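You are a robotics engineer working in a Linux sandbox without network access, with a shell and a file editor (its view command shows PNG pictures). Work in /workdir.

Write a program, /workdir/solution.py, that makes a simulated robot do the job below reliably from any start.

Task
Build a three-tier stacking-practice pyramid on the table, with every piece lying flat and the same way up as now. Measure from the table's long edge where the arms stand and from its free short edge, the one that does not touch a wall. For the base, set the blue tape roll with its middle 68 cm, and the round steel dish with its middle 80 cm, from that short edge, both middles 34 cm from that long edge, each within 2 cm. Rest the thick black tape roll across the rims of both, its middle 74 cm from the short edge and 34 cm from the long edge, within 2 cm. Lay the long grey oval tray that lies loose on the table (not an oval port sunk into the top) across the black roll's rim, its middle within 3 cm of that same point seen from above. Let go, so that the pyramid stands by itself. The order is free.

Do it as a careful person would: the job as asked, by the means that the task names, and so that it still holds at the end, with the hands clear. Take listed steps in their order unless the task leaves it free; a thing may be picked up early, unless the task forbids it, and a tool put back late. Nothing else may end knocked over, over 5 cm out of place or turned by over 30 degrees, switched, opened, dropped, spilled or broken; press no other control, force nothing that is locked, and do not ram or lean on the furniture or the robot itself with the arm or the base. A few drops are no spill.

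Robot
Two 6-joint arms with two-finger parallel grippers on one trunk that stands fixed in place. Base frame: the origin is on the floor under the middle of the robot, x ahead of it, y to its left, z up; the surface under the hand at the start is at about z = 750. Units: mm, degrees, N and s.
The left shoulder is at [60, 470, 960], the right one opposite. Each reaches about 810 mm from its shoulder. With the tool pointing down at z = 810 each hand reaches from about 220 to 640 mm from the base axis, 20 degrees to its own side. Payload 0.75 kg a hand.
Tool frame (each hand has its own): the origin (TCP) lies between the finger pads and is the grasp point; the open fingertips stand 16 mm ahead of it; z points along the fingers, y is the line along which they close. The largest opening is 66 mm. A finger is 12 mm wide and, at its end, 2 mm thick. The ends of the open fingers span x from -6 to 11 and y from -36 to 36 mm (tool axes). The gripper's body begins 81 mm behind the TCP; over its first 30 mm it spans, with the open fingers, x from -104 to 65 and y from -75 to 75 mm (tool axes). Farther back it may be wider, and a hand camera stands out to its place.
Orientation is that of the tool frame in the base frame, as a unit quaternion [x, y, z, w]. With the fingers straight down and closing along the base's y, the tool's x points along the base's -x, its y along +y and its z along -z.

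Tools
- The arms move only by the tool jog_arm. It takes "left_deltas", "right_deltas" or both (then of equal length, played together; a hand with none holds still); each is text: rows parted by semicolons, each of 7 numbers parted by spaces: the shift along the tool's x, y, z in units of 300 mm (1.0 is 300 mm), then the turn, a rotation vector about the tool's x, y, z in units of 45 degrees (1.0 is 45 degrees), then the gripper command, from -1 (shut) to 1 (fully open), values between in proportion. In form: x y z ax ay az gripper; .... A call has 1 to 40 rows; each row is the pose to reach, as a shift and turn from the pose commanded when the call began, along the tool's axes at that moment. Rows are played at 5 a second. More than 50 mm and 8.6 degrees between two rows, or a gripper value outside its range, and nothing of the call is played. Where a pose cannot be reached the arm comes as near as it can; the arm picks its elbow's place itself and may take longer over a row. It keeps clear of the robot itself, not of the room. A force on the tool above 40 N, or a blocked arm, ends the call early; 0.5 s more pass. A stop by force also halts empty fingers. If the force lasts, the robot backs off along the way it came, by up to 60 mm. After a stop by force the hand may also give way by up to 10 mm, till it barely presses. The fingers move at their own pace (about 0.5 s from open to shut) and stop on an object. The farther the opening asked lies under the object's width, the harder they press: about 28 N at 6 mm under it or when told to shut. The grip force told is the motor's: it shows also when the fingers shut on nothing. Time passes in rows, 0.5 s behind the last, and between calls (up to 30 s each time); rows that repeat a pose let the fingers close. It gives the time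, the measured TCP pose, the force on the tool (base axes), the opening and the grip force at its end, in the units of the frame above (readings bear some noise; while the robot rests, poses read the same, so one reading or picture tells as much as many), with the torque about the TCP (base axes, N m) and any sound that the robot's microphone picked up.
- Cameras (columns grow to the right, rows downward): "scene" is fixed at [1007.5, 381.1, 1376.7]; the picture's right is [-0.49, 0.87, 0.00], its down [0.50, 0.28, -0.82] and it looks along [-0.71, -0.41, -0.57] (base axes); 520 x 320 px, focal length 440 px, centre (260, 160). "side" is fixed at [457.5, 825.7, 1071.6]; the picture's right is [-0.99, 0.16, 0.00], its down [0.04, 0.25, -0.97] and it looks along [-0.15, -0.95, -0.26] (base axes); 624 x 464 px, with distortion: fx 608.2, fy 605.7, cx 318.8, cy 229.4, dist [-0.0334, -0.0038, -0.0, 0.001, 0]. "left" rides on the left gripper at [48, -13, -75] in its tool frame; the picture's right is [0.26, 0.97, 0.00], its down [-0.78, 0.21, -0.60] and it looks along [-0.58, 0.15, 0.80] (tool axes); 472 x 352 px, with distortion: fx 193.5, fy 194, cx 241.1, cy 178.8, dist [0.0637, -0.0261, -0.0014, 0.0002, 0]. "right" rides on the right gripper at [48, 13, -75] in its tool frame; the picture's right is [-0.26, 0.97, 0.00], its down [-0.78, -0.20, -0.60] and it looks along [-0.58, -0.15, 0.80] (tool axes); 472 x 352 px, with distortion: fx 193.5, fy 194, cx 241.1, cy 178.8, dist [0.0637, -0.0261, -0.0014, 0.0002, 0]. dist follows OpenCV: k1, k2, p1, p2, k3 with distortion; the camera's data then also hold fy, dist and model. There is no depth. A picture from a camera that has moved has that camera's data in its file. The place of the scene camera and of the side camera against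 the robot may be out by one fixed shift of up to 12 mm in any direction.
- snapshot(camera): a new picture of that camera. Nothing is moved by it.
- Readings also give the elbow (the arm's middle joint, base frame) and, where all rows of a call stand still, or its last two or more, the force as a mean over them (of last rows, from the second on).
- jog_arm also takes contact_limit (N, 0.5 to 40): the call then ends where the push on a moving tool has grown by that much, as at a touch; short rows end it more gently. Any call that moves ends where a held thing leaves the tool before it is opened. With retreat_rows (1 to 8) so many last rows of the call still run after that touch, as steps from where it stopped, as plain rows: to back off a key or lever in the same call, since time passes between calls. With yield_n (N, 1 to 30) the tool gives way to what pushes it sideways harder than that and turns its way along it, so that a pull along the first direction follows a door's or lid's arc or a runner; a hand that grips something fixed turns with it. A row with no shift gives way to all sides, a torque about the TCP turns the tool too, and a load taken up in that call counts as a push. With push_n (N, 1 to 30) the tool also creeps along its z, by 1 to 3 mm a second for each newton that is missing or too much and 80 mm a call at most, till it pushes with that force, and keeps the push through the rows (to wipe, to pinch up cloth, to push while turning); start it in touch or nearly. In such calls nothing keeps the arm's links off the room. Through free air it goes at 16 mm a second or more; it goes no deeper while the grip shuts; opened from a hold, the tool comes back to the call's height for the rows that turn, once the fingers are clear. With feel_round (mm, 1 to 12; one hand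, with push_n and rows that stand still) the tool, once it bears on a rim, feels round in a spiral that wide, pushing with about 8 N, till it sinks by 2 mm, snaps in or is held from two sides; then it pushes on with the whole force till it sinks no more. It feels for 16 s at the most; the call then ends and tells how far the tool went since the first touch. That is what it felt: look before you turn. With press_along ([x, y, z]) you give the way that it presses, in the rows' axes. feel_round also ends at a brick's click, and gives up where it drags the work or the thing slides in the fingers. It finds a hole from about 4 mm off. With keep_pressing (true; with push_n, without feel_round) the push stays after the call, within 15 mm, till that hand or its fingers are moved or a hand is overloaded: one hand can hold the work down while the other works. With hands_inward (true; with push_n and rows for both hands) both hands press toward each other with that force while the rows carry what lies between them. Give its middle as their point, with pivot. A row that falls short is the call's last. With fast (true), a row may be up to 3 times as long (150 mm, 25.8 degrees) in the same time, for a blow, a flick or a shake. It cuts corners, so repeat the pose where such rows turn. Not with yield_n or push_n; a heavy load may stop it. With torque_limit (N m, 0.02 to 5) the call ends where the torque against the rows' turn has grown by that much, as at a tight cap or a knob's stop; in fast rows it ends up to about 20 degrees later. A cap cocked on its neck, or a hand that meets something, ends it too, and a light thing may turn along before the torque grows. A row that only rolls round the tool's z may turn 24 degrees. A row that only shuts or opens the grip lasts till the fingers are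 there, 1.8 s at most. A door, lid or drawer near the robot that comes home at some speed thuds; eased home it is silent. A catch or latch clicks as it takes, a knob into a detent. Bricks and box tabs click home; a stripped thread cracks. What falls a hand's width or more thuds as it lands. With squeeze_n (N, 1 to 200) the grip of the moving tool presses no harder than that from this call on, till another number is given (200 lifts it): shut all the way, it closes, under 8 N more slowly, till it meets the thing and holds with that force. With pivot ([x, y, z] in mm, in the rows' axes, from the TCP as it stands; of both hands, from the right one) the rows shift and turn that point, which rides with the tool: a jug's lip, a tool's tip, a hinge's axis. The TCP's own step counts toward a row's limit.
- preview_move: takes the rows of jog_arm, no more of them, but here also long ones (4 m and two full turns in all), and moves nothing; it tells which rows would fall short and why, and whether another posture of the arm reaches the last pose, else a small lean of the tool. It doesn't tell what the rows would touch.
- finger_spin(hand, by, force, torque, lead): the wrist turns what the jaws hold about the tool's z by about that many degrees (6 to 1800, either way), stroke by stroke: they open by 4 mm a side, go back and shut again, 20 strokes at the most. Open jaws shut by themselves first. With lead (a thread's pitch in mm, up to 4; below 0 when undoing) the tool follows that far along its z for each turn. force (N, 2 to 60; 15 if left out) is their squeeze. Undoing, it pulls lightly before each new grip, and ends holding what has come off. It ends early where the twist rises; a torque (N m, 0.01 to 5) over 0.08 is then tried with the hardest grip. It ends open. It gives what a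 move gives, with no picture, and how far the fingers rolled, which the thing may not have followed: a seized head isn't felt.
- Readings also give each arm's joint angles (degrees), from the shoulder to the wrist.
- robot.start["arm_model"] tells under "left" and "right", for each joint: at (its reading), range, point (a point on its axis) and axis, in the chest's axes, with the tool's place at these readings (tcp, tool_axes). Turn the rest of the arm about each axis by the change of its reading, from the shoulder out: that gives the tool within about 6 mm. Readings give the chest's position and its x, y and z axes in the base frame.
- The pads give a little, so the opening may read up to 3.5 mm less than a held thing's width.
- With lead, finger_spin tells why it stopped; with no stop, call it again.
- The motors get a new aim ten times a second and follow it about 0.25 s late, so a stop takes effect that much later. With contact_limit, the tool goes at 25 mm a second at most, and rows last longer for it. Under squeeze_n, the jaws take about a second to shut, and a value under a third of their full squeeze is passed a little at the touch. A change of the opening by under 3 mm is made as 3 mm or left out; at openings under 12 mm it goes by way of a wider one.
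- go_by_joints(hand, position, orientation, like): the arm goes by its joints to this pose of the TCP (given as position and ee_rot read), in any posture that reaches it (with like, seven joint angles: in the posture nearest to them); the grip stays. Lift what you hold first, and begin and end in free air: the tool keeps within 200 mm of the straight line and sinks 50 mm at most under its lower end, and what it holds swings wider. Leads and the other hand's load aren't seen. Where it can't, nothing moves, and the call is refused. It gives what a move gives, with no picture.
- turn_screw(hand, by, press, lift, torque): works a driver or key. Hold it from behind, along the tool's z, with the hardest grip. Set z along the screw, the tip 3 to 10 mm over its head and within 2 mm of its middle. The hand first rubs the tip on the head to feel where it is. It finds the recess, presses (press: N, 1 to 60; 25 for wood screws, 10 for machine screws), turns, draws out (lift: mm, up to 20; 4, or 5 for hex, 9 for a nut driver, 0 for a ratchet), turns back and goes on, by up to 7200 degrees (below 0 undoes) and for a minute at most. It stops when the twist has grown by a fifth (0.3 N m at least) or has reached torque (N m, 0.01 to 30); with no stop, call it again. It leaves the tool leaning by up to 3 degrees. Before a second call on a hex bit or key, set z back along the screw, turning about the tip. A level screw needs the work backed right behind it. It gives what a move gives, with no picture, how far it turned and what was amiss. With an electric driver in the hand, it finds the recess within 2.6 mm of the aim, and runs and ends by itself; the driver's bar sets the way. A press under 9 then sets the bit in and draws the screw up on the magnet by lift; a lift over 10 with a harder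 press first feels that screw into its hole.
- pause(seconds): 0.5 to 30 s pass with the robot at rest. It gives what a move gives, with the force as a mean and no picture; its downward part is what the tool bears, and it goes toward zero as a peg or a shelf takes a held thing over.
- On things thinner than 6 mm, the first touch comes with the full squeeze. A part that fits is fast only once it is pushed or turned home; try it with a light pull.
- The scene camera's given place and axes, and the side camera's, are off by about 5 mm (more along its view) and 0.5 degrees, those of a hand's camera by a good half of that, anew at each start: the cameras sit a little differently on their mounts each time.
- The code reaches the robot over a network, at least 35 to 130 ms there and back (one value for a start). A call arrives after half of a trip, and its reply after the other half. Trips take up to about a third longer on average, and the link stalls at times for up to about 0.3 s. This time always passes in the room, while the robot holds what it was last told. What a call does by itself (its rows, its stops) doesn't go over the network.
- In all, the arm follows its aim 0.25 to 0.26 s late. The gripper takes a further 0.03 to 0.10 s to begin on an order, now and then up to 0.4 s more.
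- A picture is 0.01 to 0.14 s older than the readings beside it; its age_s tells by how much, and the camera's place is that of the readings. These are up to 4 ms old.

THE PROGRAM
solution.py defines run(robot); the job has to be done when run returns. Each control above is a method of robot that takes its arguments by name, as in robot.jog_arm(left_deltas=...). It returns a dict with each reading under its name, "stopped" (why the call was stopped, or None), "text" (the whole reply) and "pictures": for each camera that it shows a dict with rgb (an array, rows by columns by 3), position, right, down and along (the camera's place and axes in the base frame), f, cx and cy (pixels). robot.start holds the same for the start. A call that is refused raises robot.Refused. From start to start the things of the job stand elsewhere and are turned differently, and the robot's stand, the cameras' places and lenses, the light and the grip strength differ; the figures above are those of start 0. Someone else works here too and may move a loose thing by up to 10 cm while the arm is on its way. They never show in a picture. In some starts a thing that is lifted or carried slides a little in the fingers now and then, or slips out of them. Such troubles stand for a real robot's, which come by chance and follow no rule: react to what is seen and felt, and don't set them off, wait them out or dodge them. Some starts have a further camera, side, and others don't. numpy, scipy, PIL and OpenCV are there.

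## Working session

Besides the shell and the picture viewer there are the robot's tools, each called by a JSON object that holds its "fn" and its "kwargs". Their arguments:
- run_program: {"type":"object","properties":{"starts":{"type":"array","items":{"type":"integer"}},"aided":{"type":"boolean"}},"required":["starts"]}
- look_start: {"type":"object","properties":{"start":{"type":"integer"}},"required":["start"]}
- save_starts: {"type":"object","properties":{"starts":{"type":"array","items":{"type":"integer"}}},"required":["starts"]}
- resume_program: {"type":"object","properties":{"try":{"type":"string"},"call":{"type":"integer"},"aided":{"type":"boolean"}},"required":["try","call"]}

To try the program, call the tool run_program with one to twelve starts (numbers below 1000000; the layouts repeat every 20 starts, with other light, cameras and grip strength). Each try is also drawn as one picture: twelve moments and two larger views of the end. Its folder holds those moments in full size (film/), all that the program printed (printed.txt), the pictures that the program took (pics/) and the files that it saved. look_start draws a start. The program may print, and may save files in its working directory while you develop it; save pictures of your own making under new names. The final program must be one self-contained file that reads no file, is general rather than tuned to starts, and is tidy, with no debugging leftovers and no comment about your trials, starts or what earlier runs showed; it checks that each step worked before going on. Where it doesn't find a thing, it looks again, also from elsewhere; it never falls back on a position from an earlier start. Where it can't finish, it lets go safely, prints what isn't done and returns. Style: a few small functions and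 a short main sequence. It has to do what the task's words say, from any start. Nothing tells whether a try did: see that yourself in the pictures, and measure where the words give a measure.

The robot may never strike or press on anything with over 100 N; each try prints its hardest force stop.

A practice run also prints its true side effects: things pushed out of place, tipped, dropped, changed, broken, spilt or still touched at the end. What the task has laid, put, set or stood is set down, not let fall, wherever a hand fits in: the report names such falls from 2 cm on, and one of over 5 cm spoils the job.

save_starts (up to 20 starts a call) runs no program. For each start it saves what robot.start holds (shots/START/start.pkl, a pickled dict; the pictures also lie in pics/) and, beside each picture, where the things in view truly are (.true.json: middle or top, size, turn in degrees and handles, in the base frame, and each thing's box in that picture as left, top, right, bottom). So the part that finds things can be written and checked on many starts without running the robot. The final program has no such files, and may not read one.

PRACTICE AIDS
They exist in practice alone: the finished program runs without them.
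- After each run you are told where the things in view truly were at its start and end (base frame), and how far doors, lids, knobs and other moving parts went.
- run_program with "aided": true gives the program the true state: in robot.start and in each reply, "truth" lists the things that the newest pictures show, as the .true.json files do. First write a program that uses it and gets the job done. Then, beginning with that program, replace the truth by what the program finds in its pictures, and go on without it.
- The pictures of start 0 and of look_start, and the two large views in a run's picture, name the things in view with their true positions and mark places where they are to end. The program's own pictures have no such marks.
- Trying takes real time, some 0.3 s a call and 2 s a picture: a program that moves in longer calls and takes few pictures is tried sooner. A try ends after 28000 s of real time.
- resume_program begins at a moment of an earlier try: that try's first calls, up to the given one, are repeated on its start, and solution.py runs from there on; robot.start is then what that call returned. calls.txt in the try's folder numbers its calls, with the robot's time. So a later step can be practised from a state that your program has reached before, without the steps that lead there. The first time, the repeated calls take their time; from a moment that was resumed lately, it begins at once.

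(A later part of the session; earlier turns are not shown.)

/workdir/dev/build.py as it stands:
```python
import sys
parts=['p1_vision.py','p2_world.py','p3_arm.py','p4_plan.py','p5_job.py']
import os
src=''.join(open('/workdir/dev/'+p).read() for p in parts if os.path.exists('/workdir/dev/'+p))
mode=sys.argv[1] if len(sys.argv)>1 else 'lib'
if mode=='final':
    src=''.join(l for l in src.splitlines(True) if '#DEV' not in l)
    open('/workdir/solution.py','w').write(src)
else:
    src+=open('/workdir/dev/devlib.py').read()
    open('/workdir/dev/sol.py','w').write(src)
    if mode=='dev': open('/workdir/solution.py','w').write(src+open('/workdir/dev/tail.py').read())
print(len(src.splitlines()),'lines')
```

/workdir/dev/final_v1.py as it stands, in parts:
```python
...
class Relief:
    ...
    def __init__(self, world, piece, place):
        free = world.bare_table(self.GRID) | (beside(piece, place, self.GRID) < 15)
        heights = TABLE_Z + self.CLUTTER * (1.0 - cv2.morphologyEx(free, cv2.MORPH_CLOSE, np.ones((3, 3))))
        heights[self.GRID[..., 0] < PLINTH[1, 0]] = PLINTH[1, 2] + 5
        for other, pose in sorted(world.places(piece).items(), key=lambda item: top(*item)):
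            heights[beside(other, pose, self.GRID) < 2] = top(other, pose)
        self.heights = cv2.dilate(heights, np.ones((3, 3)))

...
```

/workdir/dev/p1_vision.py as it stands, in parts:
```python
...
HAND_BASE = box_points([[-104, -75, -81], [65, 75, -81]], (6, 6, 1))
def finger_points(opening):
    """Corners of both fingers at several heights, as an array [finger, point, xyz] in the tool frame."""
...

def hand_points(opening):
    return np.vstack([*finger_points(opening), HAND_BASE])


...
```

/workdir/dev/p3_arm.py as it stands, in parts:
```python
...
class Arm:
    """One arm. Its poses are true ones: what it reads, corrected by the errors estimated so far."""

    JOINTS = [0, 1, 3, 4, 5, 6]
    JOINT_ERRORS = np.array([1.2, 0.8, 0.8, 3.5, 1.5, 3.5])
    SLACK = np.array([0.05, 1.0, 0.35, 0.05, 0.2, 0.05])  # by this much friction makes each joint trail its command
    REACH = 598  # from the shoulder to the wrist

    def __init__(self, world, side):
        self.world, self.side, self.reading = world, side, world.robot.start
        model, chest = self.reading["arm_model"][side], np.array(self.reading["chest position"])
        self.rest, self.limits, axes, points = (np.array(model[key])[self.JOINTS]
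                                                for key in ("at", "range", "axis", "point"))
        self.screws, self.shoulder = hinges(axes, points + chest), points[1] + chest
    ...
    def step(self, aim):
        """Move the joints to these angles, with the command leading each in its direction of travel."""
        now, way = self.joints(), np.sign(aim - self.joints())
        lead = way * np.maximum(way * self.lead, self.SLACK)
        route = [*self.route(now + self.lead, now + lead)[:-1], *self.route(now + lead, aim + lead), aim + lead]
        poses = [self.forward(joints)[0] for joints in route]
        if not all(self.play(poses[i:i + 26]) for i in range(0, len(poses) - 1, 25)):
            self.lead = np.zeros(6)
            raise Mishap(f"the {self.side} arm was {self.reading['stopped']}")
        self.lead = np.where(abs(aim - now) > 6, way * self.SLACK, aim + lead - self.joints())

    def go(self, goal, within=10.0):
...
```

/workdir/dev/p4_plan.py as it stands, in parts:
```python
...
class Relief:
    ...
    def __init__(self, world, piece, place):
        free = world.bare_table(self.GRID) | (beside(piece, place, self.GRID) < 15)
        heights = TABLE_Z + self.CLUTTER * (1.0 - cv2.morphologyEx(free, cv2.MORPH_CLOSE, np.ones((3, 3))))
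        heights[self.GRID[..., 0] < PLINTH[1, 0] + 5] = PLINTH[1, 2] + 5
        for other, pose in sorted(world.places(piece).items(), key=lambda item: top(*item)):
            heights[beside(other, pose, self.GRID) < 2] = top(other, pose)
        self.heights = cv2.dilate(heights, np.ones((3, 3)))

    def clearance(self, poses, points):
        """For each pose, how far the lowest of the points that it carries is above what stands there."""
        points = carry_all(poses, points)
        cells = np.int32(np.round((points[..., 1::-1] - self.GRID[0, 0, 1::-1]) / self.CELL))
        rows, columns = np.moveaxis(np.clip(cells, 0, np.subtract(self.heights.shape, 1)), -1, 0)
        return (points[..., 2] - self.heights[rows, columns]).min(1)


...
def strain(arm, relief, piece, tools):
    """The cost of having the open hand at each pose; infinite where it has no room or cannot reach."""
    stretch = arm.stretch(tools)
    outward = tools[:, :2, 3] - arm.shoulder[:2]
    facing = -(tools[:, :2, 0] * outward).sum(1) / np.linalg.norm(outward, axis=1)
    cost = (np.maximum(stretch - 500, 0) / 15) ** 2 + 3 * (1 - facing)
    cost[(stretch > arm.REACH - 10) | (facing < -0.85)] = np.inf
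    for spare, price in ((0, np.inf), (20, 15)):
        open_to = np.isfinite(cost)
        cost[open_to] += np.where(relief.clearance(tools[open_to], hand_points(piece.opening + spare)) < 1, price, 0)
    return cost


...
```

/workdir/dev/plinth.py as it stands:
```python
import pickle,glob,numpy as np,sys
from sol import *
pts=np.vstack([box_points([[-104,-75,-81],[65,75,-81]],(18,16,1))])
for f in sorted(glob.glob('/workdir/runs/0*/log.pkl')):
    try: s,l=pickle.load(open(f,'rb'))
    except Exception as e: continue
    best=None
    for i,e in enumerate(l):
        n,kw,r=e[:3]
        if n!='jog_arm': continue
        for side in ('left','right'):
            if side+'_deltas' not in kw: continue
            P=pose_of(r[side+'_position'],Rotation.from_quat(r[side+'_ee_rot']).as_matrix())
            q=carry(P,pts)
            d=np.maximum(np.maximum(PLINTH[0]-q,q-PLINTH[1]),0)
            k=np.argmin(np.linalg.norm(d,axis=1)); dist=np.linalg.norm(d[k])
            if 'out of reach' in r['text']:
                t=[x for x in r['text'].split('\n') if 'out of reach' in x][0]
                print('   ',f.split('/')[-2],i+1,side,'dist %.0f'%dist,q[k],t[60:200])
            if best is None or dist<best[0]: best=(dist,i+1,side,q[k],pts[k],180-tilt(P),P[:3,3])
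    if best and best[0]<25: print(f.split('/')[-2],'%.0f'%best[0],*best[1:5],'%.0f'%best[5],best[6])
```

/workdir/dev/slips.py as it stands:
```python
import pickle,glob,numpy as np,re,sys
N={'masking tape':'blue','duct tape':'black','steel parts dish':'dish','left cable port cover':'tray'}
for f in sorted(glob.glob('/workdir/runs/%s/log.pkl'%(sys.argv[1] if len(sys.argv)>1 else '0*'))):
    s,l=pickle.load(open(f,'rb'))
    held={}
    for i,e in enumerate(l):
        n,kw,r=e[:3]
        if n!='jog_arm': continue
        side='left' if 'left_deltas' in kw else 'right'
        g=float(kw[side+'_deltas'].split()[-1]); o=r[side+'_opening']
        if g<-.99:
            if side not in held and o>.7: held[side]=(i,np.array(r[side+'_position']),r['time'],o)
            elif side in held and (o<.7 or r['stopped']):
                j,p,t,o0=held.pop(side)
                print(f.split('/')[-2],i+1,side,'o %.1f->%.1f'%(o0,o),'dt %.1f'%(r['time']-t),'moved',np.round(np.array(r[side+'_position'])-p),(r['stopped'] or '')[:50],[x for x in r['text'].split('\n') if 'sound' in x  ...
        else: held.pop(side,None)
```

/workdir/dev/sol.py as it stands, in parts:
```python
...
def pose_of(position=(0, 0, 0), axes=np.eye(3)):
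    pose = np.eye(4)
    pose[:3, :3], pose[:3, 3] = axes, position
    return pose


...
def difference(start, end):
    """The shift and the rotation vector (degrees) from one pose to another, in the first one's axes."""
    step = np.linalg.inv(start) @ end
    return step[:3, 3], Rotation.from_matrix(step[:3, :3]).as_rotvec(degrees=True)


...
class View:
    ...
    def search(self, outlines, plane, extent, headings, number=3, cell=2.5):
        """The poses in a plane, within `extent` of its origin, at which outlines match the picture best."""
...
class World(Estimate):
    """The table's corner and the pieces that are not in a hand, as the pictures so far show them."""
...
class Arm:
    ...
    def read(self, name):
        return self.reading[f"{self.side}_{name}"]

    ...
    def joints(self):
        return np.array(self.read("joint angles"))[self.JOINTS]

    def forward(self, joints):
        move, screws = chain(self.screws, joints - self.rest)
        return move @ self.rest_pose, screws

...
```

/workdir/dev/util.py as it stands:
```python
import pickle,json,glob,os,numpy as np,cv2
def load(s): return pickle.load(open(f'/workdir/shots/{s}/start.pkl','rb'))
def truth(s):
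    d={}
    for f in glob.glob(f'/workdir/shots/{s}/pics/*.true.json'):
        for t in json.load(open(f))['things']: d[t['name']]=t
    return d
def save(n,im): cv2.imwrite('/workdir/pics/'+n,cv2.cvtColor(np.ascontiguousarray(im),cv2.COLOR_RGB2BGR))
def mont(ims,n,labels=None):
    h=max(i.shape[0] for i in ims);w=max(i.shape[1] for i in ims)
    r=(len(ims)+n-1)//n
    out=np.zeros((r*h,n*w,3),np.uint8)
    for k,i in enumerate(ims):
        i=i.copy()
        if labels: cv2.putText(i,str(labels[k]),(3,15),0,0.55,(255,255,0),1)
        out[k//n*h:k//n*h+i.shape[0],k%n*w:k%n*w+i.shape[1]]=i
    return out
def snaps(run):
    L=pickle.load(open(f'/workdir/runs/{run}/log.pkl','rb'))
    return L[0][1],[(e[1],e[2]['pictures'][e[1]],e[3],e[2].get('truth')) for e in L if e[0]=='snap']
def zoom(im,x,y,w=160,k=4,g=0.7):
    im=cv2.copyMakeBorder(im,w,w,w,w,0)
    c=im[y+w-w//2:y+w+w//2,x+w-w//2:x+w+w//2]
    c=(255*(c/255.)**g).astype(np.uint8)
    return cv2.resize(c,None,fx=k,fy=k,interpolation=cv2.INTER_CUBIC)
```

```bash
cd /workdir/dev; python plinth.py | grep 014_ ; python slips.py '014*'; for r in 2 41 205 203; do echo == $r; python - $r <<'E'
import sys,re
L=open('/workdir/runs/014_start%s/notes.txt'%sys.argv[1]).read().split('\n')
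for i,l in enumerate(L):
    if 'at grasp' in l and 'shut' not in L[i+1]:
        j=max(k for k in range(i) if 'plan' in L[k])
        print('\n'.join(x[:190] for x in L[j:i+3]))
E
done; grep -v '  go' ../runs/014_start12/notes.txt | tail -n +6 | cut -c1-170 | grep -v 'carried\|at grasp'
```

```text
014_start16 6 91 left [170.6 100.5 838.8] [ 65. -65. -81.] 21 [277.7 123.3 783.9]
014_start2 7 97 left [172.6  75.7 839.1] [ 65. -75. -81.] 19 [273.  131.8 782.6]
014_start200 6 109 right [ 175.7 -341.1  824.4] [ 65.  75. -81.] 31 [ 254.6 -250.   780.9]
    014_start205 116 right dist 3 [ 172.4 -291.4  833.7] ow 3 (row 3: the arm would meet the robot's body; short by 14.0 mm and 0.0 degrees)
    014_start205 117 right dist 3 [ 172.6 -291.5  832.8] ow 2 (row 2: the arm would meet the robot's body; short by 13.0 mm and 0.0 degrees)
014_start205 3 116 right [ 172.4 -291.4  833.7] [ 35.2  75.  -81. ] 29 [ 251.2 -220.3  787.2]
014_start3117 9 126 right [ 178.9 -364.9  819.8] [ 65.  75. -81.] 28 [ 251.  -270.   772.9]
014_start12 90 left o 17.8->0.0 dt 8.9 moved [144.  17.  55.] stopped in row 7 (left hand): the held thing left  []
014_start203 64 right o 5.0->0.0 dt 3.6 moved [ 5.  3. 54.] stopped in row 3 (right hand): the held thing left []
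014_start3117 39 left o 17.3->0.0 dt 4.1 moved [ 52. -42.  41.] stopped in row 5 (left hand): the held thing left  []
014_start41 100 left o 17.1->0.0 dt 5.7 moved [71. 53. 74.] stopped in row 6 (left hand): the held thing left  []
== 2
[51] plan steel dish right cost 27 tilt 14 at [-19.3 -45.3] turn -15 r [494.7 570.2] to [535.1  -1.8 750. ]
[52]   go right [ 487.4 -205.5  930. ] err [-2.  -1.4 -7.6] 1.2 F [-10.2, -6.4, 0.5] r490 lead [ 0.1  1.  -0.3  0.  -0.2  0.1]
[54]   go right [ 500.2 -180.5  815.2] err [ 4.   0.  -0.5] 0.4 F [-2.9, -1.8, 4.0] r488 lead [ 0.1  1.   1.2  0.5 -0.2 -0.3]
[57]   go right [ 505.2 -171.5  773.4] err [3.9 2.7 5.3] 0.8 F [-15.4, -9.2, 3.9] r495 lead [ 0.2  1.2  0.3  0.3 -0.3 -0.3]
[58]   go right [ 505.2 -171.5  773.4] err [4.8 4.1 4.5] 1.1 F [2.3, 0.7, 5.2] r495 lead [-0.   1.2  1.2  0.2 -0.  -0.1]
[59] at grasp [-1.8  6.3 -3.3] [-0.9 -0.8 -0. ]
[61]   go right [ 503.2 -177.9  821.2] err [-0.4  0.7 -0.8] 0.4 F [15.7, 11.4, -5.4] r489 lead [-0.3 -1.   1.4  0.5  0.1 -0.3]
[62]   go right [ 488.4 -201.2  930. ] err [5.4 1.3 6.8] 1.5 F [9.3, 5.7, -3.4] r490 lead [-0.1 -1.   0.4 -0.2  0.2  0.3]
== 41
[49] plan steel dish right cost 4 tilt 14 at [-19.3 -45.3] turn -0 r [317.  511.3] to [432.    2.6 750. ]
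[50]   go right [ 345.9 -317.8  930. ] err [-0.2 -0.5 -2.3] 0.4 F [0.6, -1.6, 5.5] r333 lead [ 0.1  1.   0.3  0.  -0.2  0.1]
[52]   go right [ 354.2 -291.7  815.7] err [ 0.9  0.9 -0.1] 0.2 F [3.7, 1.6, 6.8] r312 lead [-0.1  1.   0.6  0.2 -0.2 -0.5]
[55]   go right [ 358.1 -282.4  774. ] err [2.6 1.  0.8] 0.2 F [-10.1, -5.5, 6.2] r316 lead [ 0.   1.   0.3  1.  -0.2 -1.2]
[56]   go right [ 358.1 -282.4  774. ] err [5.7 2.  3.9] 1.1 F [12.9, 6.0, -7.2] r316 lead [-0.1 -0.7  0.9  1.4  0.2 -1.7]
[57] at grasp [-4.1  4.4 -3.4] [-0.6 -1.2 -0. ]
[59]   go right [ 358.  -291.1  821.5] err [-0.8  0.5  1.8] 0.6 F [11.4, 6.4, -7.8] r312 lead [-0.3 -1.   0.4  0.1  0.2 -0.3]
[60]   go right [ 344.5 -315.6  930. ] err [-1.  -1.6  0.2] 0.7 F [1.1, -0.1, -10.3] r327 lead [-0.2 -1.  -0.6  0.   0.2 -0.5]
== 205
[110] plan oval tray right cost 74 tilt 30 at [ -0.2 -26.2] turn -15 r [247.2 583.3] to [496.8  59.5 823. ]
[111]   go right [ 248.5 -298.4  930. ] err [-0.5 -1.   1.9] 0.7 F [12.1, 4.2, 0.5] r236 lead [ 0.1 -1.   0.3  0.1 -0.2 -0.1]
[113]   go right [ 257.6 -228.5  811.3] err [-0.2 -1.7 -3.4] 0.8 F [2.7, 0.1, 5.0] r233 lead [ 0.1  1.   0.3  0.1 -0.2 -0.1]
[116]   go right [ 260.3 -207.8  776.1] err [-1.1 -7.6 11.7] 0.6 F [-5.4, -8.6, 5.4] r247 lead [ 1.3  1.  -1.3  0.1 -0.2 -0.1]
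[117]   go right [ 260.3 -207.8  776.1] err [-2.1 -6.9 11.1] 0.8 F [-8.6, -6.0, 8.1] r247 lead [ 2.7  4.1 -2.3  0.1 -0.5 -0.1]
[118] at grasp [  0.4   1.6 -13.7] [-0.6 -0.1 -0. ]
[120]   go right [ 255.9 -236.5  824.3] err [  6.  -11.   13.3] 3.2 F [8.8, 8.2, -9.0] r230 lead [ 3.  -1.  -1.3 -0.1 -0.8  0.1]
[121]   go right [ 255.9 -236.5  824.3] err [-6.5 -3.8 -5.8] 1.3 F [-8.1, -7.7, 5.1] r230 lead [ 2.9  0.4 -2.2 -0.5 -0.7  0.3]
== 203
[117] plan oval tray left cost 47 tilt 11 at [ 3.8 26.2] turn 90 r [497.9 581. ] to [489.7  16.  823. ]
[118]   go left [254.4   5.7 930. ] err [ 3.5  2.4 -7.4] 1.2 F [-9.7, 19.2, -2.5] r506 lead [ 0.1  1.  -0.3  0.3 -0.2  0.1]
[120]   go left [245.5 -14.4 816. ] err [ 1.9 -3.7 -2.1] 0.4 F [2.5, -5.8, 4.5] r495 lead [ 0.   1.   1.3  0.4 -0.2 -0.3]
[123]   go left [242.3 -21.5 775.7] err [ 2.2 -3.5  5.1] 0.6 F [-8.3, 17.3, 4.5] r498 lead [ 0.1  1.2  0.4  0.7 -0.6 -0.7]
[124]   go left [242.3 -21.5 775.7] err [ 2.  -4.7  4.8] 1.0 F [3.1, -6.4, 4.7] r498 lead [-0.   1.4  1.1  1.  -0.4 -0.9]
[125] at grasp [-5.5  1.8 -4. ] [-0.5 -0.8  0.1]
[127]   go left [247.3 -18.  821.6] err [-1.6  0.2  0.9] 0.4 F [8.7, -18.2, -5.5] r497 lead [-0.4 -0.8  0.9  0.5  0.2 -0.7]
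[128]   go left [252.5   2.  930. ] err [ 3.2 -0.8  4.5] 0.8 F [-2.5, 2.6, -9.1] r506 lead [-0.2 -1.   0.1  0.2  0.2 -0.2]
[28] state oval  [-235 -214  -73] t0 d[ 1 -1  0] | black [-217  -23  -26] t1 d[ 0 -2  0] | steel [-113 -150    0] t0 d[1 0 0] | blue  [-149  107    0] t0 d[ 0 -2  1]
[28] plan blue tape roll left cost 12 tilt 0 at [-45.4  12.9] turn -15 r [364.  539.9] to [490.3  72.1 750. ]
[37] shut 17.6 [-0.7 -1.   0.5] [-0.3 -0.1 -0.7] [2.9, -4.7, 7.3]
[39] load 0.77 63 [-1.1 -0.3 -1.2] [-0.7 -1.1 -0.4] tilt 1.1 17.6 d[ 2 -3 -1]
[44] load 0.78 64 [-0.5  0.6  0.8] [ 1.  -0.   0.1] tilt 1.0 17.6 d[ 3 -1 -1]
[52] state oval  [-233 -214  -73] t0 d[ 3 -1  0] | black [-214  -23  -25] t0 d[ 2 -2  0] | steel [-111 -150    0] t1 d[ 3  0 -1] | blue  [-1 -1  0] t0 d[ 2 -1  1]
[52] plan steel dish right cost 4 tilt 14 at [-19.3 -45.3] turn -0 r [334.1 511.2] to [489.1 -47.3 750. ]
[61] shut 4.0 [-4.3  6.9 -5.3] [-1.1 -1.1 -0.5] [5.6, 2.3, -6.6]
[63] load 0.98 55 [ 3.9  2.  -8.4] [-3.7  1.8 -1.9] tilt 4.4 2.8 d[ 5  0 -4]
[68] load 0.83 25 [-0.3  1.3  0. ] [-0.9 -1.1  0.7] tilt 1.7 2.8 d[ 5  0 -4]
[76] state oval  [-232 -214  -73] t0 d[ 4 -1  0] | black [-214  -22  -25] t0 d[ 2 -1  0] | blue  [-1  0  0] t0 d[2 0 1] | steel [-2  0  0] t0 d[2 0 0]
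[76] plan black tape roll left cost 34 tilt 0 at [-33.1  35. ] turn -0 r [481.6 580.1] to [488.5  13.2 775. ]
[84] shut 17.8 [-0.1 -0.3 -0.8] [-0.1 -0.  -0.3] [2.5, -7.4, 8.3]
[86] load 1.00 61 [-2.1 -1.  -0.5] [ 0.5 -2.8 -2.6] tilt 2.7 17.8 d[ 5 -3 -2]
[90] STOPPED stopped in row 7 (left hand): the held thing left the tool; the commanded pose is now the measured one [3.3, -3.8, 0.4]
[94] new body black tape roll [417.3  12.9 762.7] tilt 15.5 ASKEW score 0.75 least 0.65 sur 7
[94] new body steel dish [496.8 -56.6 750.3] tilt 0.5 flat score 0.77 least 0.80 sur 5
[96] state oval  [-232 -215  -73] t0 d[ 4 -2  0] | blue  [-1 -1  0] t0 d[ 1 -1  1] | steel [ 10 -11   0] t1 d[ 3  0 -1] | black [-70   0 -11] t16 d[ 3 -1 -1]
[96] plan black tape roll right cost 3 tilt 0 at [  4. -48.] turn -0 r [503.4 470.1] to [260.   0. 750.]
[104] shut 18.0 [-0.4  1.6 -1.3] [ 0.2 -1.3 -0.6] [-8.6, -11.4, 4.4]
[107] load 1.00 40 [ 2.3 -1.1 -0.1] [-2.6  1.8 -2.2] tilt 12.2 18.0 d[ 4 -1 -4]
[111] load 0.98 42 [0.5 1.4 0. ] [ 2.2 -1.3  0.2] tilt 3.1 18.0 d[ 4 -1 -1]
[120] state oval  [-231 -215  -73] t0 d[ 5 -2  0] | blue  [0 0 0] t0 d[1 0 1] | steel [ 11 -12   0] t1 d[ 2  1 -1] | black [-226  -15  -25] t0 d[ 3 -2  0]
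[120] plan steel dish right cost 20 tilt 14 at [-47.3 -13.7] turn -0 r [510.5 515. ] to [486.9 -46.4 750. ]
[128] shut 4.8 [-2.  -3.6 -1.1] [0.6 0.2 1.3] [-2.2, -1.6, 4.8]
[130] load 1.00 65 [-3.   1.9 -3.8] [-3.   8.   1.9] tilt 8.9 3.2 d[2 0 0]
[134] load 1.00 65 [-0.   0.1 -0.7] [0.5 0.7 0.1] tilt 0.7 3.2 d[ 2 -1  0]
[142] state oval  [-231 -214  -73] t0 d[ 5 -1  0] | blue  [0 0 0] t0 d[1 0 0] | black [-226  -15  -25] t0 d[ 3 -2  0] | steel [0 2 0] t0 d[ 2 -1 -1]
[142] plan black tape roll left cost 34 tilt 0 at [-6.8 47.7] turn 30 r [466.5 578.5] to [486.4  13.9 775. ]
[150] shut 17.2 [ 1.4 -0.6  0.5] [0.1 0.1 0.2] [-4.1, 5.0, 5.8]
[153] load 1.00 39 [ 0.7 -0.3 -0.7] [-2.1  2.1  1.4] tilt 3.5 17.2 d[ 2 -3 -2]
[160] load 0.85 34 [ 1.4  2.  -3.6] [ 2.4 -1.2  0.4] tilt 2.7 17.2 d[ 3 -2 -1]
[167] state oval  [-232 -215  -73] t0 d[ 4 -2  0] | blue  [ 1 -2  0] t0 d[ 2 -2  1] | steel [0 1 0] t0 d[ 2 -2 -1] | black [ 0 -1  0] t0 d[ 3 -2  0]
[167] plan oval tray right cost 52 tilt 30 at [ 2.8 26.2] turn -60 r [287.8 540. ] to [486.9  14.7 823. ]
[176] shut 2.8 [-0.2  0.6  0.2] [-0.4  0.2  0.8] [-1.8, -1.2, 6.1]
[178] load 1.00 43 [-1.2  3.  -2.7] [ 4.7  1.1 -1.4] tilt 6.4 1.4 d[ 6 -1  0]
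[185] load 0.93 41 [-0.1 -0.3  0. ] [-0.1 -0.2 -0.3] tilt 0.7 1.4 d[ 5 -1 -1]
[193] state blue  [-1 -2  0] t0 d[ 0 -2  1] | steel [0 2 0] t0 d[ 2 -1 -1] | black [-2 -1 -1] t1 d[ 1 -2 -1] | oval  [0 0 1] t0 d[ 1 -2  1]
```

```bash
cd /workdir/dev; cat cmdchk.py | head -40; cat > leads.py <<'E'
import pickle,sys,numpy as np
from sol import *
class R: pass
def track(run):
    """true commanded joints, by integrating the rows"""
    s,l=pickle.load(open('/workdir/runs/%s/log.pkl'%run,'rb'));r=R();r.start=s;w=World(r);out=[]
    for arm in w.arms:
        side=arm.side;q=arm.joints();cmd=arm.forward(q)[0];qc=q.copy()
        for i,(n,kw,rep) in enumerate(l):
            if side+'_deltas' not in kw: continue
            rows=np.array([x.split() for x in kw[side+'_deltas'].split(';')],float);q0=qc.copy();path=[]
            for x in rows:
                P=cmd@pose_of(x[:3]*300,Rotation.from_rotvec(x[3:6]*45,degrees=True).as_matrix())
                for _ in range(4):
                    pose,sc=arm.forward(qc);sh,sp=(pose[:3,:3]@p for p in difference(pose,P))
                    J=np.hstack([sc[:,:3],sc[:,3:]+np.cross(sc[:,:3],pose[:3,3])])
                    qc=qc+np.linalg.lstsq(J.T,np.r_[np.radians(sp),sh],rcond=None)[0]
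            cmd=P;arm.reading=rep;qn=arm.joints()
            out.append((i+1,side,qc-q0,qn-q,qc-qn,qn,len(rows),rep[side+'_opening'],rep[side+'_wrist_force']));q=qn
            if rep['stopped']: qc=q.copy();cmd=arm.forward(q)[0]
    return sorted(out,key=lambda o:o[0])
if __name__=='__main__':
    lo,hi=map(int,sys.argv[2].split('-'));np.set_printoptions(precision=2,suppress=True,linewidth=200,formatter={'float':lambda v:'%6.2f'%v})
    for o in track(sys.argv[1]):
        if lo<=o[0]<=hi: print(o[0],o[1][0],'dcmd',o[2][:3],'dq',o[3][:3],'lead',o[4],o[6],o[8])
E
python leads.py 014_start2 52-62; echo; python leads.py 014_start41 50-60; echo; python leads.py 014_start203 118-128; echo;  python leads.py 014_start18 50-60
```

```text
from kin import *
for run in('003_start0','003_start15'):
  L=pickle.load(open(f'/workdir/runs/{run}/log.pkl','rb'));S=L[0][1]
  for mode in('cmd','meas'):
    h='left';last=S
    pc=np.array(S[h+'_position']);Rc=Rot.from_quat([0,1,0,0]);E=[]
    for e in L[1:]:
        if e[0]!='move':continue
        if e[1]==h:
            p0=np.array(last[h+'_position']);R0=Rot.from_quat(last[h+'_ee_rot'])
            d=R0.inv().apply(np.array(e[2])-p0);w=R0.inv()*Rot.from_quat(e[3])
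            if mode=='cmd': pc=pc+Rc.apply(d);Rc=Rc*w
            else: pc=pc+R0.apply(d);Rc=R0*w*R0.inv()*Rc
            E.append(np.r_[np.array(e[4][h+'_position'])-pc,(Rot.from_quat(e[4][h+'_ee_rot'])*Rc.inv()).as_rotvec(degrees=True),e[4][h+'_wrist_force']])
        last=e[4]
    E=np.array(E);print(run,mode,E.mean(0),E.std(0))
    if run=='003_start0' and mode=='cmd':print(E.round(1))
52 r dcmd [ 19.06  42.06 -22.90] dq [ 19.70  40.70 -22.00] lead [  0.23   0.99  -1.23  -0.81  -0.11   0.46] 20 [-10.2, -6.4, 0.5]
54 r dcmd [  1.71  12.50   1.41] dq [  1.80  13.00   0.00] lead [  0.15   0.50   0.18  -0.52  -0.08   0.27] 7 [-2.9, -1.8, 4.0]
56 r dcmd [  0.00  -0.00   0.00] dq [  0.00   0.10   0.00] lead [  0.15   0.40   0.18  -0.62  -0.18   0.27] 3 [-8.0, -4.6, 1.7]
57 r dcmd [  0.56   5.63  -3.20] dq [  0.60   5.40  -2.20] lead [  0.11   0.63  -0.82  -0.90  -0.16   0.34] 4 [-15.4, -9.2, 3.9]
58 r dcmd [  0.01   0.20   0.70] dq [  0.20   0.20  -0.20] lead [ -0.08   0.63   0.08  -1.08   0.08   0.46] 3 [2.3, 0.7, 5.2]
60 r dcmd [  0.00  -0.00   0.00] dq [  0.00   0.00   0.10] lead [ -0.08   0.63  -0.02  -1.08   0.08   0.46] 3 [1.7, 0.9, 4.3]
61 r dcmd [ -0.55  -8.50   2.44] dq [ -0.40  -6.10   2.10] lead [ -0.24  -1.76   0.32  -0.65   0.10   0.19] 4 [15.7, 11.4, -5.4]
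62 r dcmd [ -1.40 -13.17  -1.65] dq [ -1.80 -13.30  -1.00] lead [  0.16  -1.63  -0.33  -1.08   0.43   0.65] 7 [9.3, 5.7, -3.4]

50 r dcmd [ 12.78  11.65  19.12] dq [ 12.90  10.00  19.10] lead [  0.24   0.87   0.26  -0.48  -0.22   0.61] 19 [0.6, -1.6, 5.5]
52 r dcmd [  3.75  16.61   5.59] dq [  4.00  16.80   5.30] lead [ -0.01   0.68   0.55  -0.61  -0.34   0.27] 7 [3.7, 1.6, 6.8]
54 r dcmd [  0.00  -0.00   0.00] dq [  0.10   0.00   0.00] lead [ -0.11   0.68   0.55  -0.61  -0.34   0.27] 3 [1.0, 0.2, 5.4]
55 r dcmd [  0.90   8.04  -1.60] dq [  0.90   8.20  -1.20] lead [ -0.11   0.52   0.15  -0.09  -0.69  -0.20] 4 [-10.1, -5.5, 6.2]
56 r dcmd [ -0.08  -2.16   0.72] dq [  0.00  -0.50   0.10] lead [ -0.19  -1.14   0.77   0.35  -0.35  -0.66] 3 [12.9, 6.0, -7.2]
58 r dcmd [ -0.00  -0.00  -0.00] dq [  0.00   0.00   0.10] lead [ -0.19  -1.14   0.67   0.35  -0.35  -0.66] 3 [9.9, 5.9, -7.0]
59 r dcmd [ -1.17  -8.80   0.85] dq [ -1.00  -9.00   1.20] lead [ -0.35  -0.94   0.32  -0.72   0.13   0.58] 4 [11.4, 6.4, -7.8]
60 r dcmd [ -3.16 -17.36  -4.77] dq [ -3.50 -17.60  -3.80] lead [ -0.01  -0.70  -0.65  -0.58  -0.03   0.14] 7 [1.1, -0.1, -10.3]

118 l dcmd [ 54.65  43.02 -27.67] dq [ 54.30  41.50 -27.40] lead [  0.48   0.02   0.52  -0.19  -1.04   0.33] 23 [-9.7, 19.2, -2.5]
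120 l dcmd [  2.37  10.57   4.17] dq [  2.50  11.10   2.80] lead [  0.34  -0.50   1.89  -0.10  -0.87  -0.01] 7 [2.5, -5.8, 4.5]
122 l dcmd [  0.00  -0.00   0.00] dq [  0.10   0.10   0.10] lead [  0.24  -0.60   1.79  -0.10  -0.67  -0.01] 3 [2.6, -2.6, 4.8]
123 l dcmd [  0.60   4.41  -1.82] dq [  0.60   4.20  -0.90] lead [  0.25  -0.40   0.87   0.16  -1.02  -0.35] 4 [-8.3, 17.3, 4.5]
124 l dcmd [ -0.00   0.19   0.75] dq [  0.10   0.00   0.10] lead [  0.15  -0.20   1.53   0.47  -0.87  -0.60] 3 [3.1, -6.4, 4.7]
126 l dcmd [ -0.00   0.00  -0.00] dq [  0.00   0.10   0.00] lead [  0.15  -0.30   1.53   0.47  -0.87  -0.60] 3 [1.6, -4.7, 4.6]
127 l dcmd [ -0.67  -7.80   1.07] dq [ -0.40  -5.60   1.20] lead [ -0.12  -2.50   1.40  -0.01  -0.28  -0.36] 4 [8.7, -18.2, -5.5]
128 l dcmd [ -1.72 -11.18  -4.22] dq [ -2.00 -11.10  -3.50] lead [  0.16  -2.58   0.68  -0.22  -0.26   0.13] 7 [-2.5, 2.6, -9.1]

50 l dcmd [-25.35 -43.23  32.31] dq [-25.50 -44.50  32.60] lead [  0.03  -0.89   0.27  -0.10   0.23  -0.06] 15 [13.3, -3.4, 4.9]
52 r dcmd [ 32.43  29.89  -4.35] dq [ 32.80  28.20  -3.40] lead [  0.17   0.76  -0.61  -0.41  -0.15   0.50] 18 [-9.1, -10.1, -0.2]
54 r dcmd [  1.45  13.95   2.76] dq [  1.50  13.80   1.50] lead [  0.12   0.91   0.65  -0.08  -1.03  -0.30] 7 [4.0, 2.0, 6.8]
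56 r dcmd [ -0.00   0.00  -0.00] dq [  0.10   0.00   0.50] lead [  0.02   0.91   0.15  -0.28  -0.13   0.10] 3 [3.3, 1.5, 3.7]
57 r dcmd [  0.60   6.83  -2.83] dq [  0.40   6.90  -2.20] lead [  0.22   0.84  -0.48  -0.66  -0.45   0.67] 4 [-9.6, -9.9, 5.0]
59 r dcmd [ -0.00  -0.00   0.00] dq [  0.10   0.10  -0.30] lead [  0.12   0.74  -0.18  -0.46  -0.45   0.07] 3 [-6.8, -8.5, 6.5]
60 r dcmd [ -0.39  -7.15  -1.09] dq [ -0.20  -4.70  -0.90] lead [ -0.06  -1.71  -0.38  -0.27   0.01   0.28] 4 [-1.9, -1.4, -9.7]
```

```bash
cd /workdir/dev; export OMP_NUM_THREADS=1; cat > leads2.py <<'E'
from leads import *
import glob,collections
np.set_printoptions(precision=2,suppress=True,linewidth=200)
D=collections.defaultdict(list);per=collections.defaultdict(list)
for f in sorted(glob.glob('/workdir/runs/01[034]*/log.pkl')+glob.glob('/workdir/runs/009*/log.pkl')):
    run=f.split('/')[-2];T=track(run)
    for side in('left','right'):
        t=[o for o in T if o[1]==side];last=None
        for o in t:
            if abs(o[2]).max()<.01: continue
            if last is not None and o[7]>10 and last[7]>10 and o[6]<=9:
                for j in range(6):
                    if abs(o[3][j])>.35 and abs(last[3][j])>.35:
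                        w,w0=np.sign(o[3][j]),np.sign(last[3][j]);d=w*(o[4][j]-last[4][j])
                        D[j,w!=w0,last[6]>9].append(d)
                        if j==2 and w!=w0: per[run,side].append(d)
            last=o
for k in sorted(D): print(k,len(D[k]),np.percentile(D[k],[5,25,50,75,95]))
print(np.array([np.median(v) for v in per.values() if len(v)>3]))
E
python leads2.py; python - <<'E'
import glob,re,numpy as np
E=[]
for f in sorted(glob.glob('/workdir/runs/01[034]*/notes.txt')+glob.glob('/workdir/runs/009*/notes.txt')):
    for l in open(f):
        m=re.search(r'at grasp \[(.*?)\]',l)
        if m:E.append(np.array(m.group(1).split(),float))
E=np.array(E);print(len(E),np.percentile(np.linalg.norm(E,axis=1),[50,75,90,95,100]),np.percentile(E[:,2],[2,10,50,90,98]))
E
```

```text
(0, np.False_, False) 226 [-0.31 -0.13 -0.02  0.07  0.24]
(0, np.False_, True) 102 [-0.46 -0.19 -0.02  0.29  0.58]
(0, np.True_, False) 22 [-1.41  0.02  0.13  0.26  0.47]
(0, np.True_, True) 31 [-0.61  0.07  0.23  0.41  0.57]
(1, np.False_, False) 441 [-0.51 -0.22 -0.03  0.1   0.38]
(1, np.False_, True) 167 [-0.42 -0.16 -0.04  0.08  0.32]
(1, np.True_, False) 154 [1.44 1.86 2.15 2.47 3.19]
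(1, np.True_, True) 10 [1.07 1.28 1.39 1.5  2.8 ]
(2, np.False_, False) 397 [-0.84 -0.32 -0.05  0.2   0.59]
(2, np.False_, True) 74 [-0.53 -0.04  0.15  0.29  0.51]
(2, np.True_, False) 178 [0.12 0.6  0.83 1.12 1.6 ]
(2, np.True_, True) 101 [0.33 0.71 0.94 1.16 1.55]
(3, np.False_, False) 220 [-0.62 -0.26 -0.06  0.26  0.82]
(3, np.False_, True) 97 [-0.62 -0.25 -0.02  0.23  0.52]
(3, np.True_, False) 88 [-0.65 -0.18  0.09  0.35  1.05]
(3, np.True_, True) 47 [-0.24 -0.    0.18  0.3   0.55]
(4, np.False_, False) 464 [-0.61 -0.26 -0.02  0.2   0.54]
(4, np.False_, True) 140 [-0.58 -0.08  0.14  0.33  0.63]
(4, np.True_, False) 161 [-0.31  0.18  0.42  0.65  1.07]
(4, np.True_, True) 40 [0.02 0.12 0.34 0.57 0.83]
(5, np.False_, False) 271 [-0.79 -0.3  -0.04  0.24  0.89]
(5, np.False_, True) 98 [-0.71 -0.41 -0.21  0.17  0.6 ]
(5, np.True_, False) 91 [-0.6  -0.15  0.09  0.39  0.91]
(5, np.True_, True) 46 [-0.32  0.08  0.34  0.55  0.99]
[1.27 0.86 0.54 0.91 0.72 0.84 1.08 0.95 0.98 1.45 0.68 1.08 1.23 0.64 0.63 0.55 0.77 0.51 0.9  0.62 0.71 0.8  0.96 0.76 0.83 0.86 0.95 1.48 0.83]
132 [ 1.87729004  2.56288674  4.72441543  6.07783076 13.798913  ] [-3.814 -2.2   -0.6    0.8    1.79 ]
```

```bash
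cd /workdir/dev; export OMP_NUM_THREADS=1; python - <<'E'
def sub(f,a,b):
    s=open(f).read(); assert s.count(a)==1,(f,a,s.count(a)); open(f,'w').write(s.replace(a,b))
sub('p4_plan.py','PLINTH[1, 0] + 5]','PLINTH[1, 0]]')
sub('p4_plan.py','''    for spare, price in ((0, np.inf), (20, 15)):
        open_to = np.isfinite(cost)
        cost[open_to] += np.where(relief.clearance(tools[open_to], hand_points(piece.opening + spare)) < 1, price, 0)
''','''    for grow, price in ((0, np.inf), (10, 15)):
        open_to = np.isfinite(cost)
        cost[open_to] += np.where(relief.clearance(tools[open_to], hand_points(piece.opening, grow)) < 1, price, 0)
''')
sub('p1_vision.py','''def hand_points(opening):
    return np.vstack([*finger_points(opening), HAND_BASE])
''','''def hand_points(opening, grow=0.0):
    return np.vstack([*finger_points(opening + 2 * grow), HAND_BASE + np.sign(HAND_BASE) * [0, grow, 0]])
''')
sub('p3_arm.py','''        now, way = self.joints(), np.sign(aim - self.joints())
''','''        now = self.joints()
        way = np.sign(np.where(abs(aim - now) > 0.2, aim - now, self.lead))
''')
sub('p3_arm.py','''        self.lead = np.where(abs(aim - now) > 6, way * self.SLACK, aim + lead - self.joints())
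''','''        trail = np.where(abs(aim - now) > 6, 0, aim + lead - self.joints())
        self.lead = way * np.maximum(way * trail, self.SLACK)
''')
sub('p3_arm.py','[0.05, 1.0, 0.35, 0.05, 0.2, 0.05]','[0.08, 1.0, 0.45, 0.05, 0.2, 0.05]')
E
python build.py dev; python t_plan.py > /tmp/plan_b.txt 2>&1; diff <(cut -d' ' -f1,3,6- /tmp/plan_a.txt) <(cut -d' ' -f1,3,6- /tmp/plan_b.txt) | cut -c1-200
```

```text
1106 lines
1c1
< 0 4 blue  left c12 t0 | steel right c4 t14 | black left c36 t20 | oval  right c52 t30
---
> 0 4 blue  left c12 t0 | steel right c4 t14 | black left c36 t20 | oval  right c67 t30
4c4
< 3 4 blue  left c12 t0 | steel right c4 t14 | black left c36 t20 | oval  left c45 t20
---
> 3 4 blue  left c12 t0 | steel right c4 t14 | black left c36 t20 | oval  left c51 t11
15c15
< 14 4 blue  left c0 t0 | steel right c15 t14 | black left c1 t0 | oval  left c47 t11
---
> 14 4 blue  left c0 t0 | steel right c15 t14 | black left c1 t0 | oval  left c54 t30
17c17
< 16 4 blue  left c12 t0 | steel right c4 t14 | black left c37 t20 | oval  right c51 t30
---
> 16 4 blue  left c12 t0 | steel right c4 t14 | black left c37 t20 | oval  right c66 t30
```

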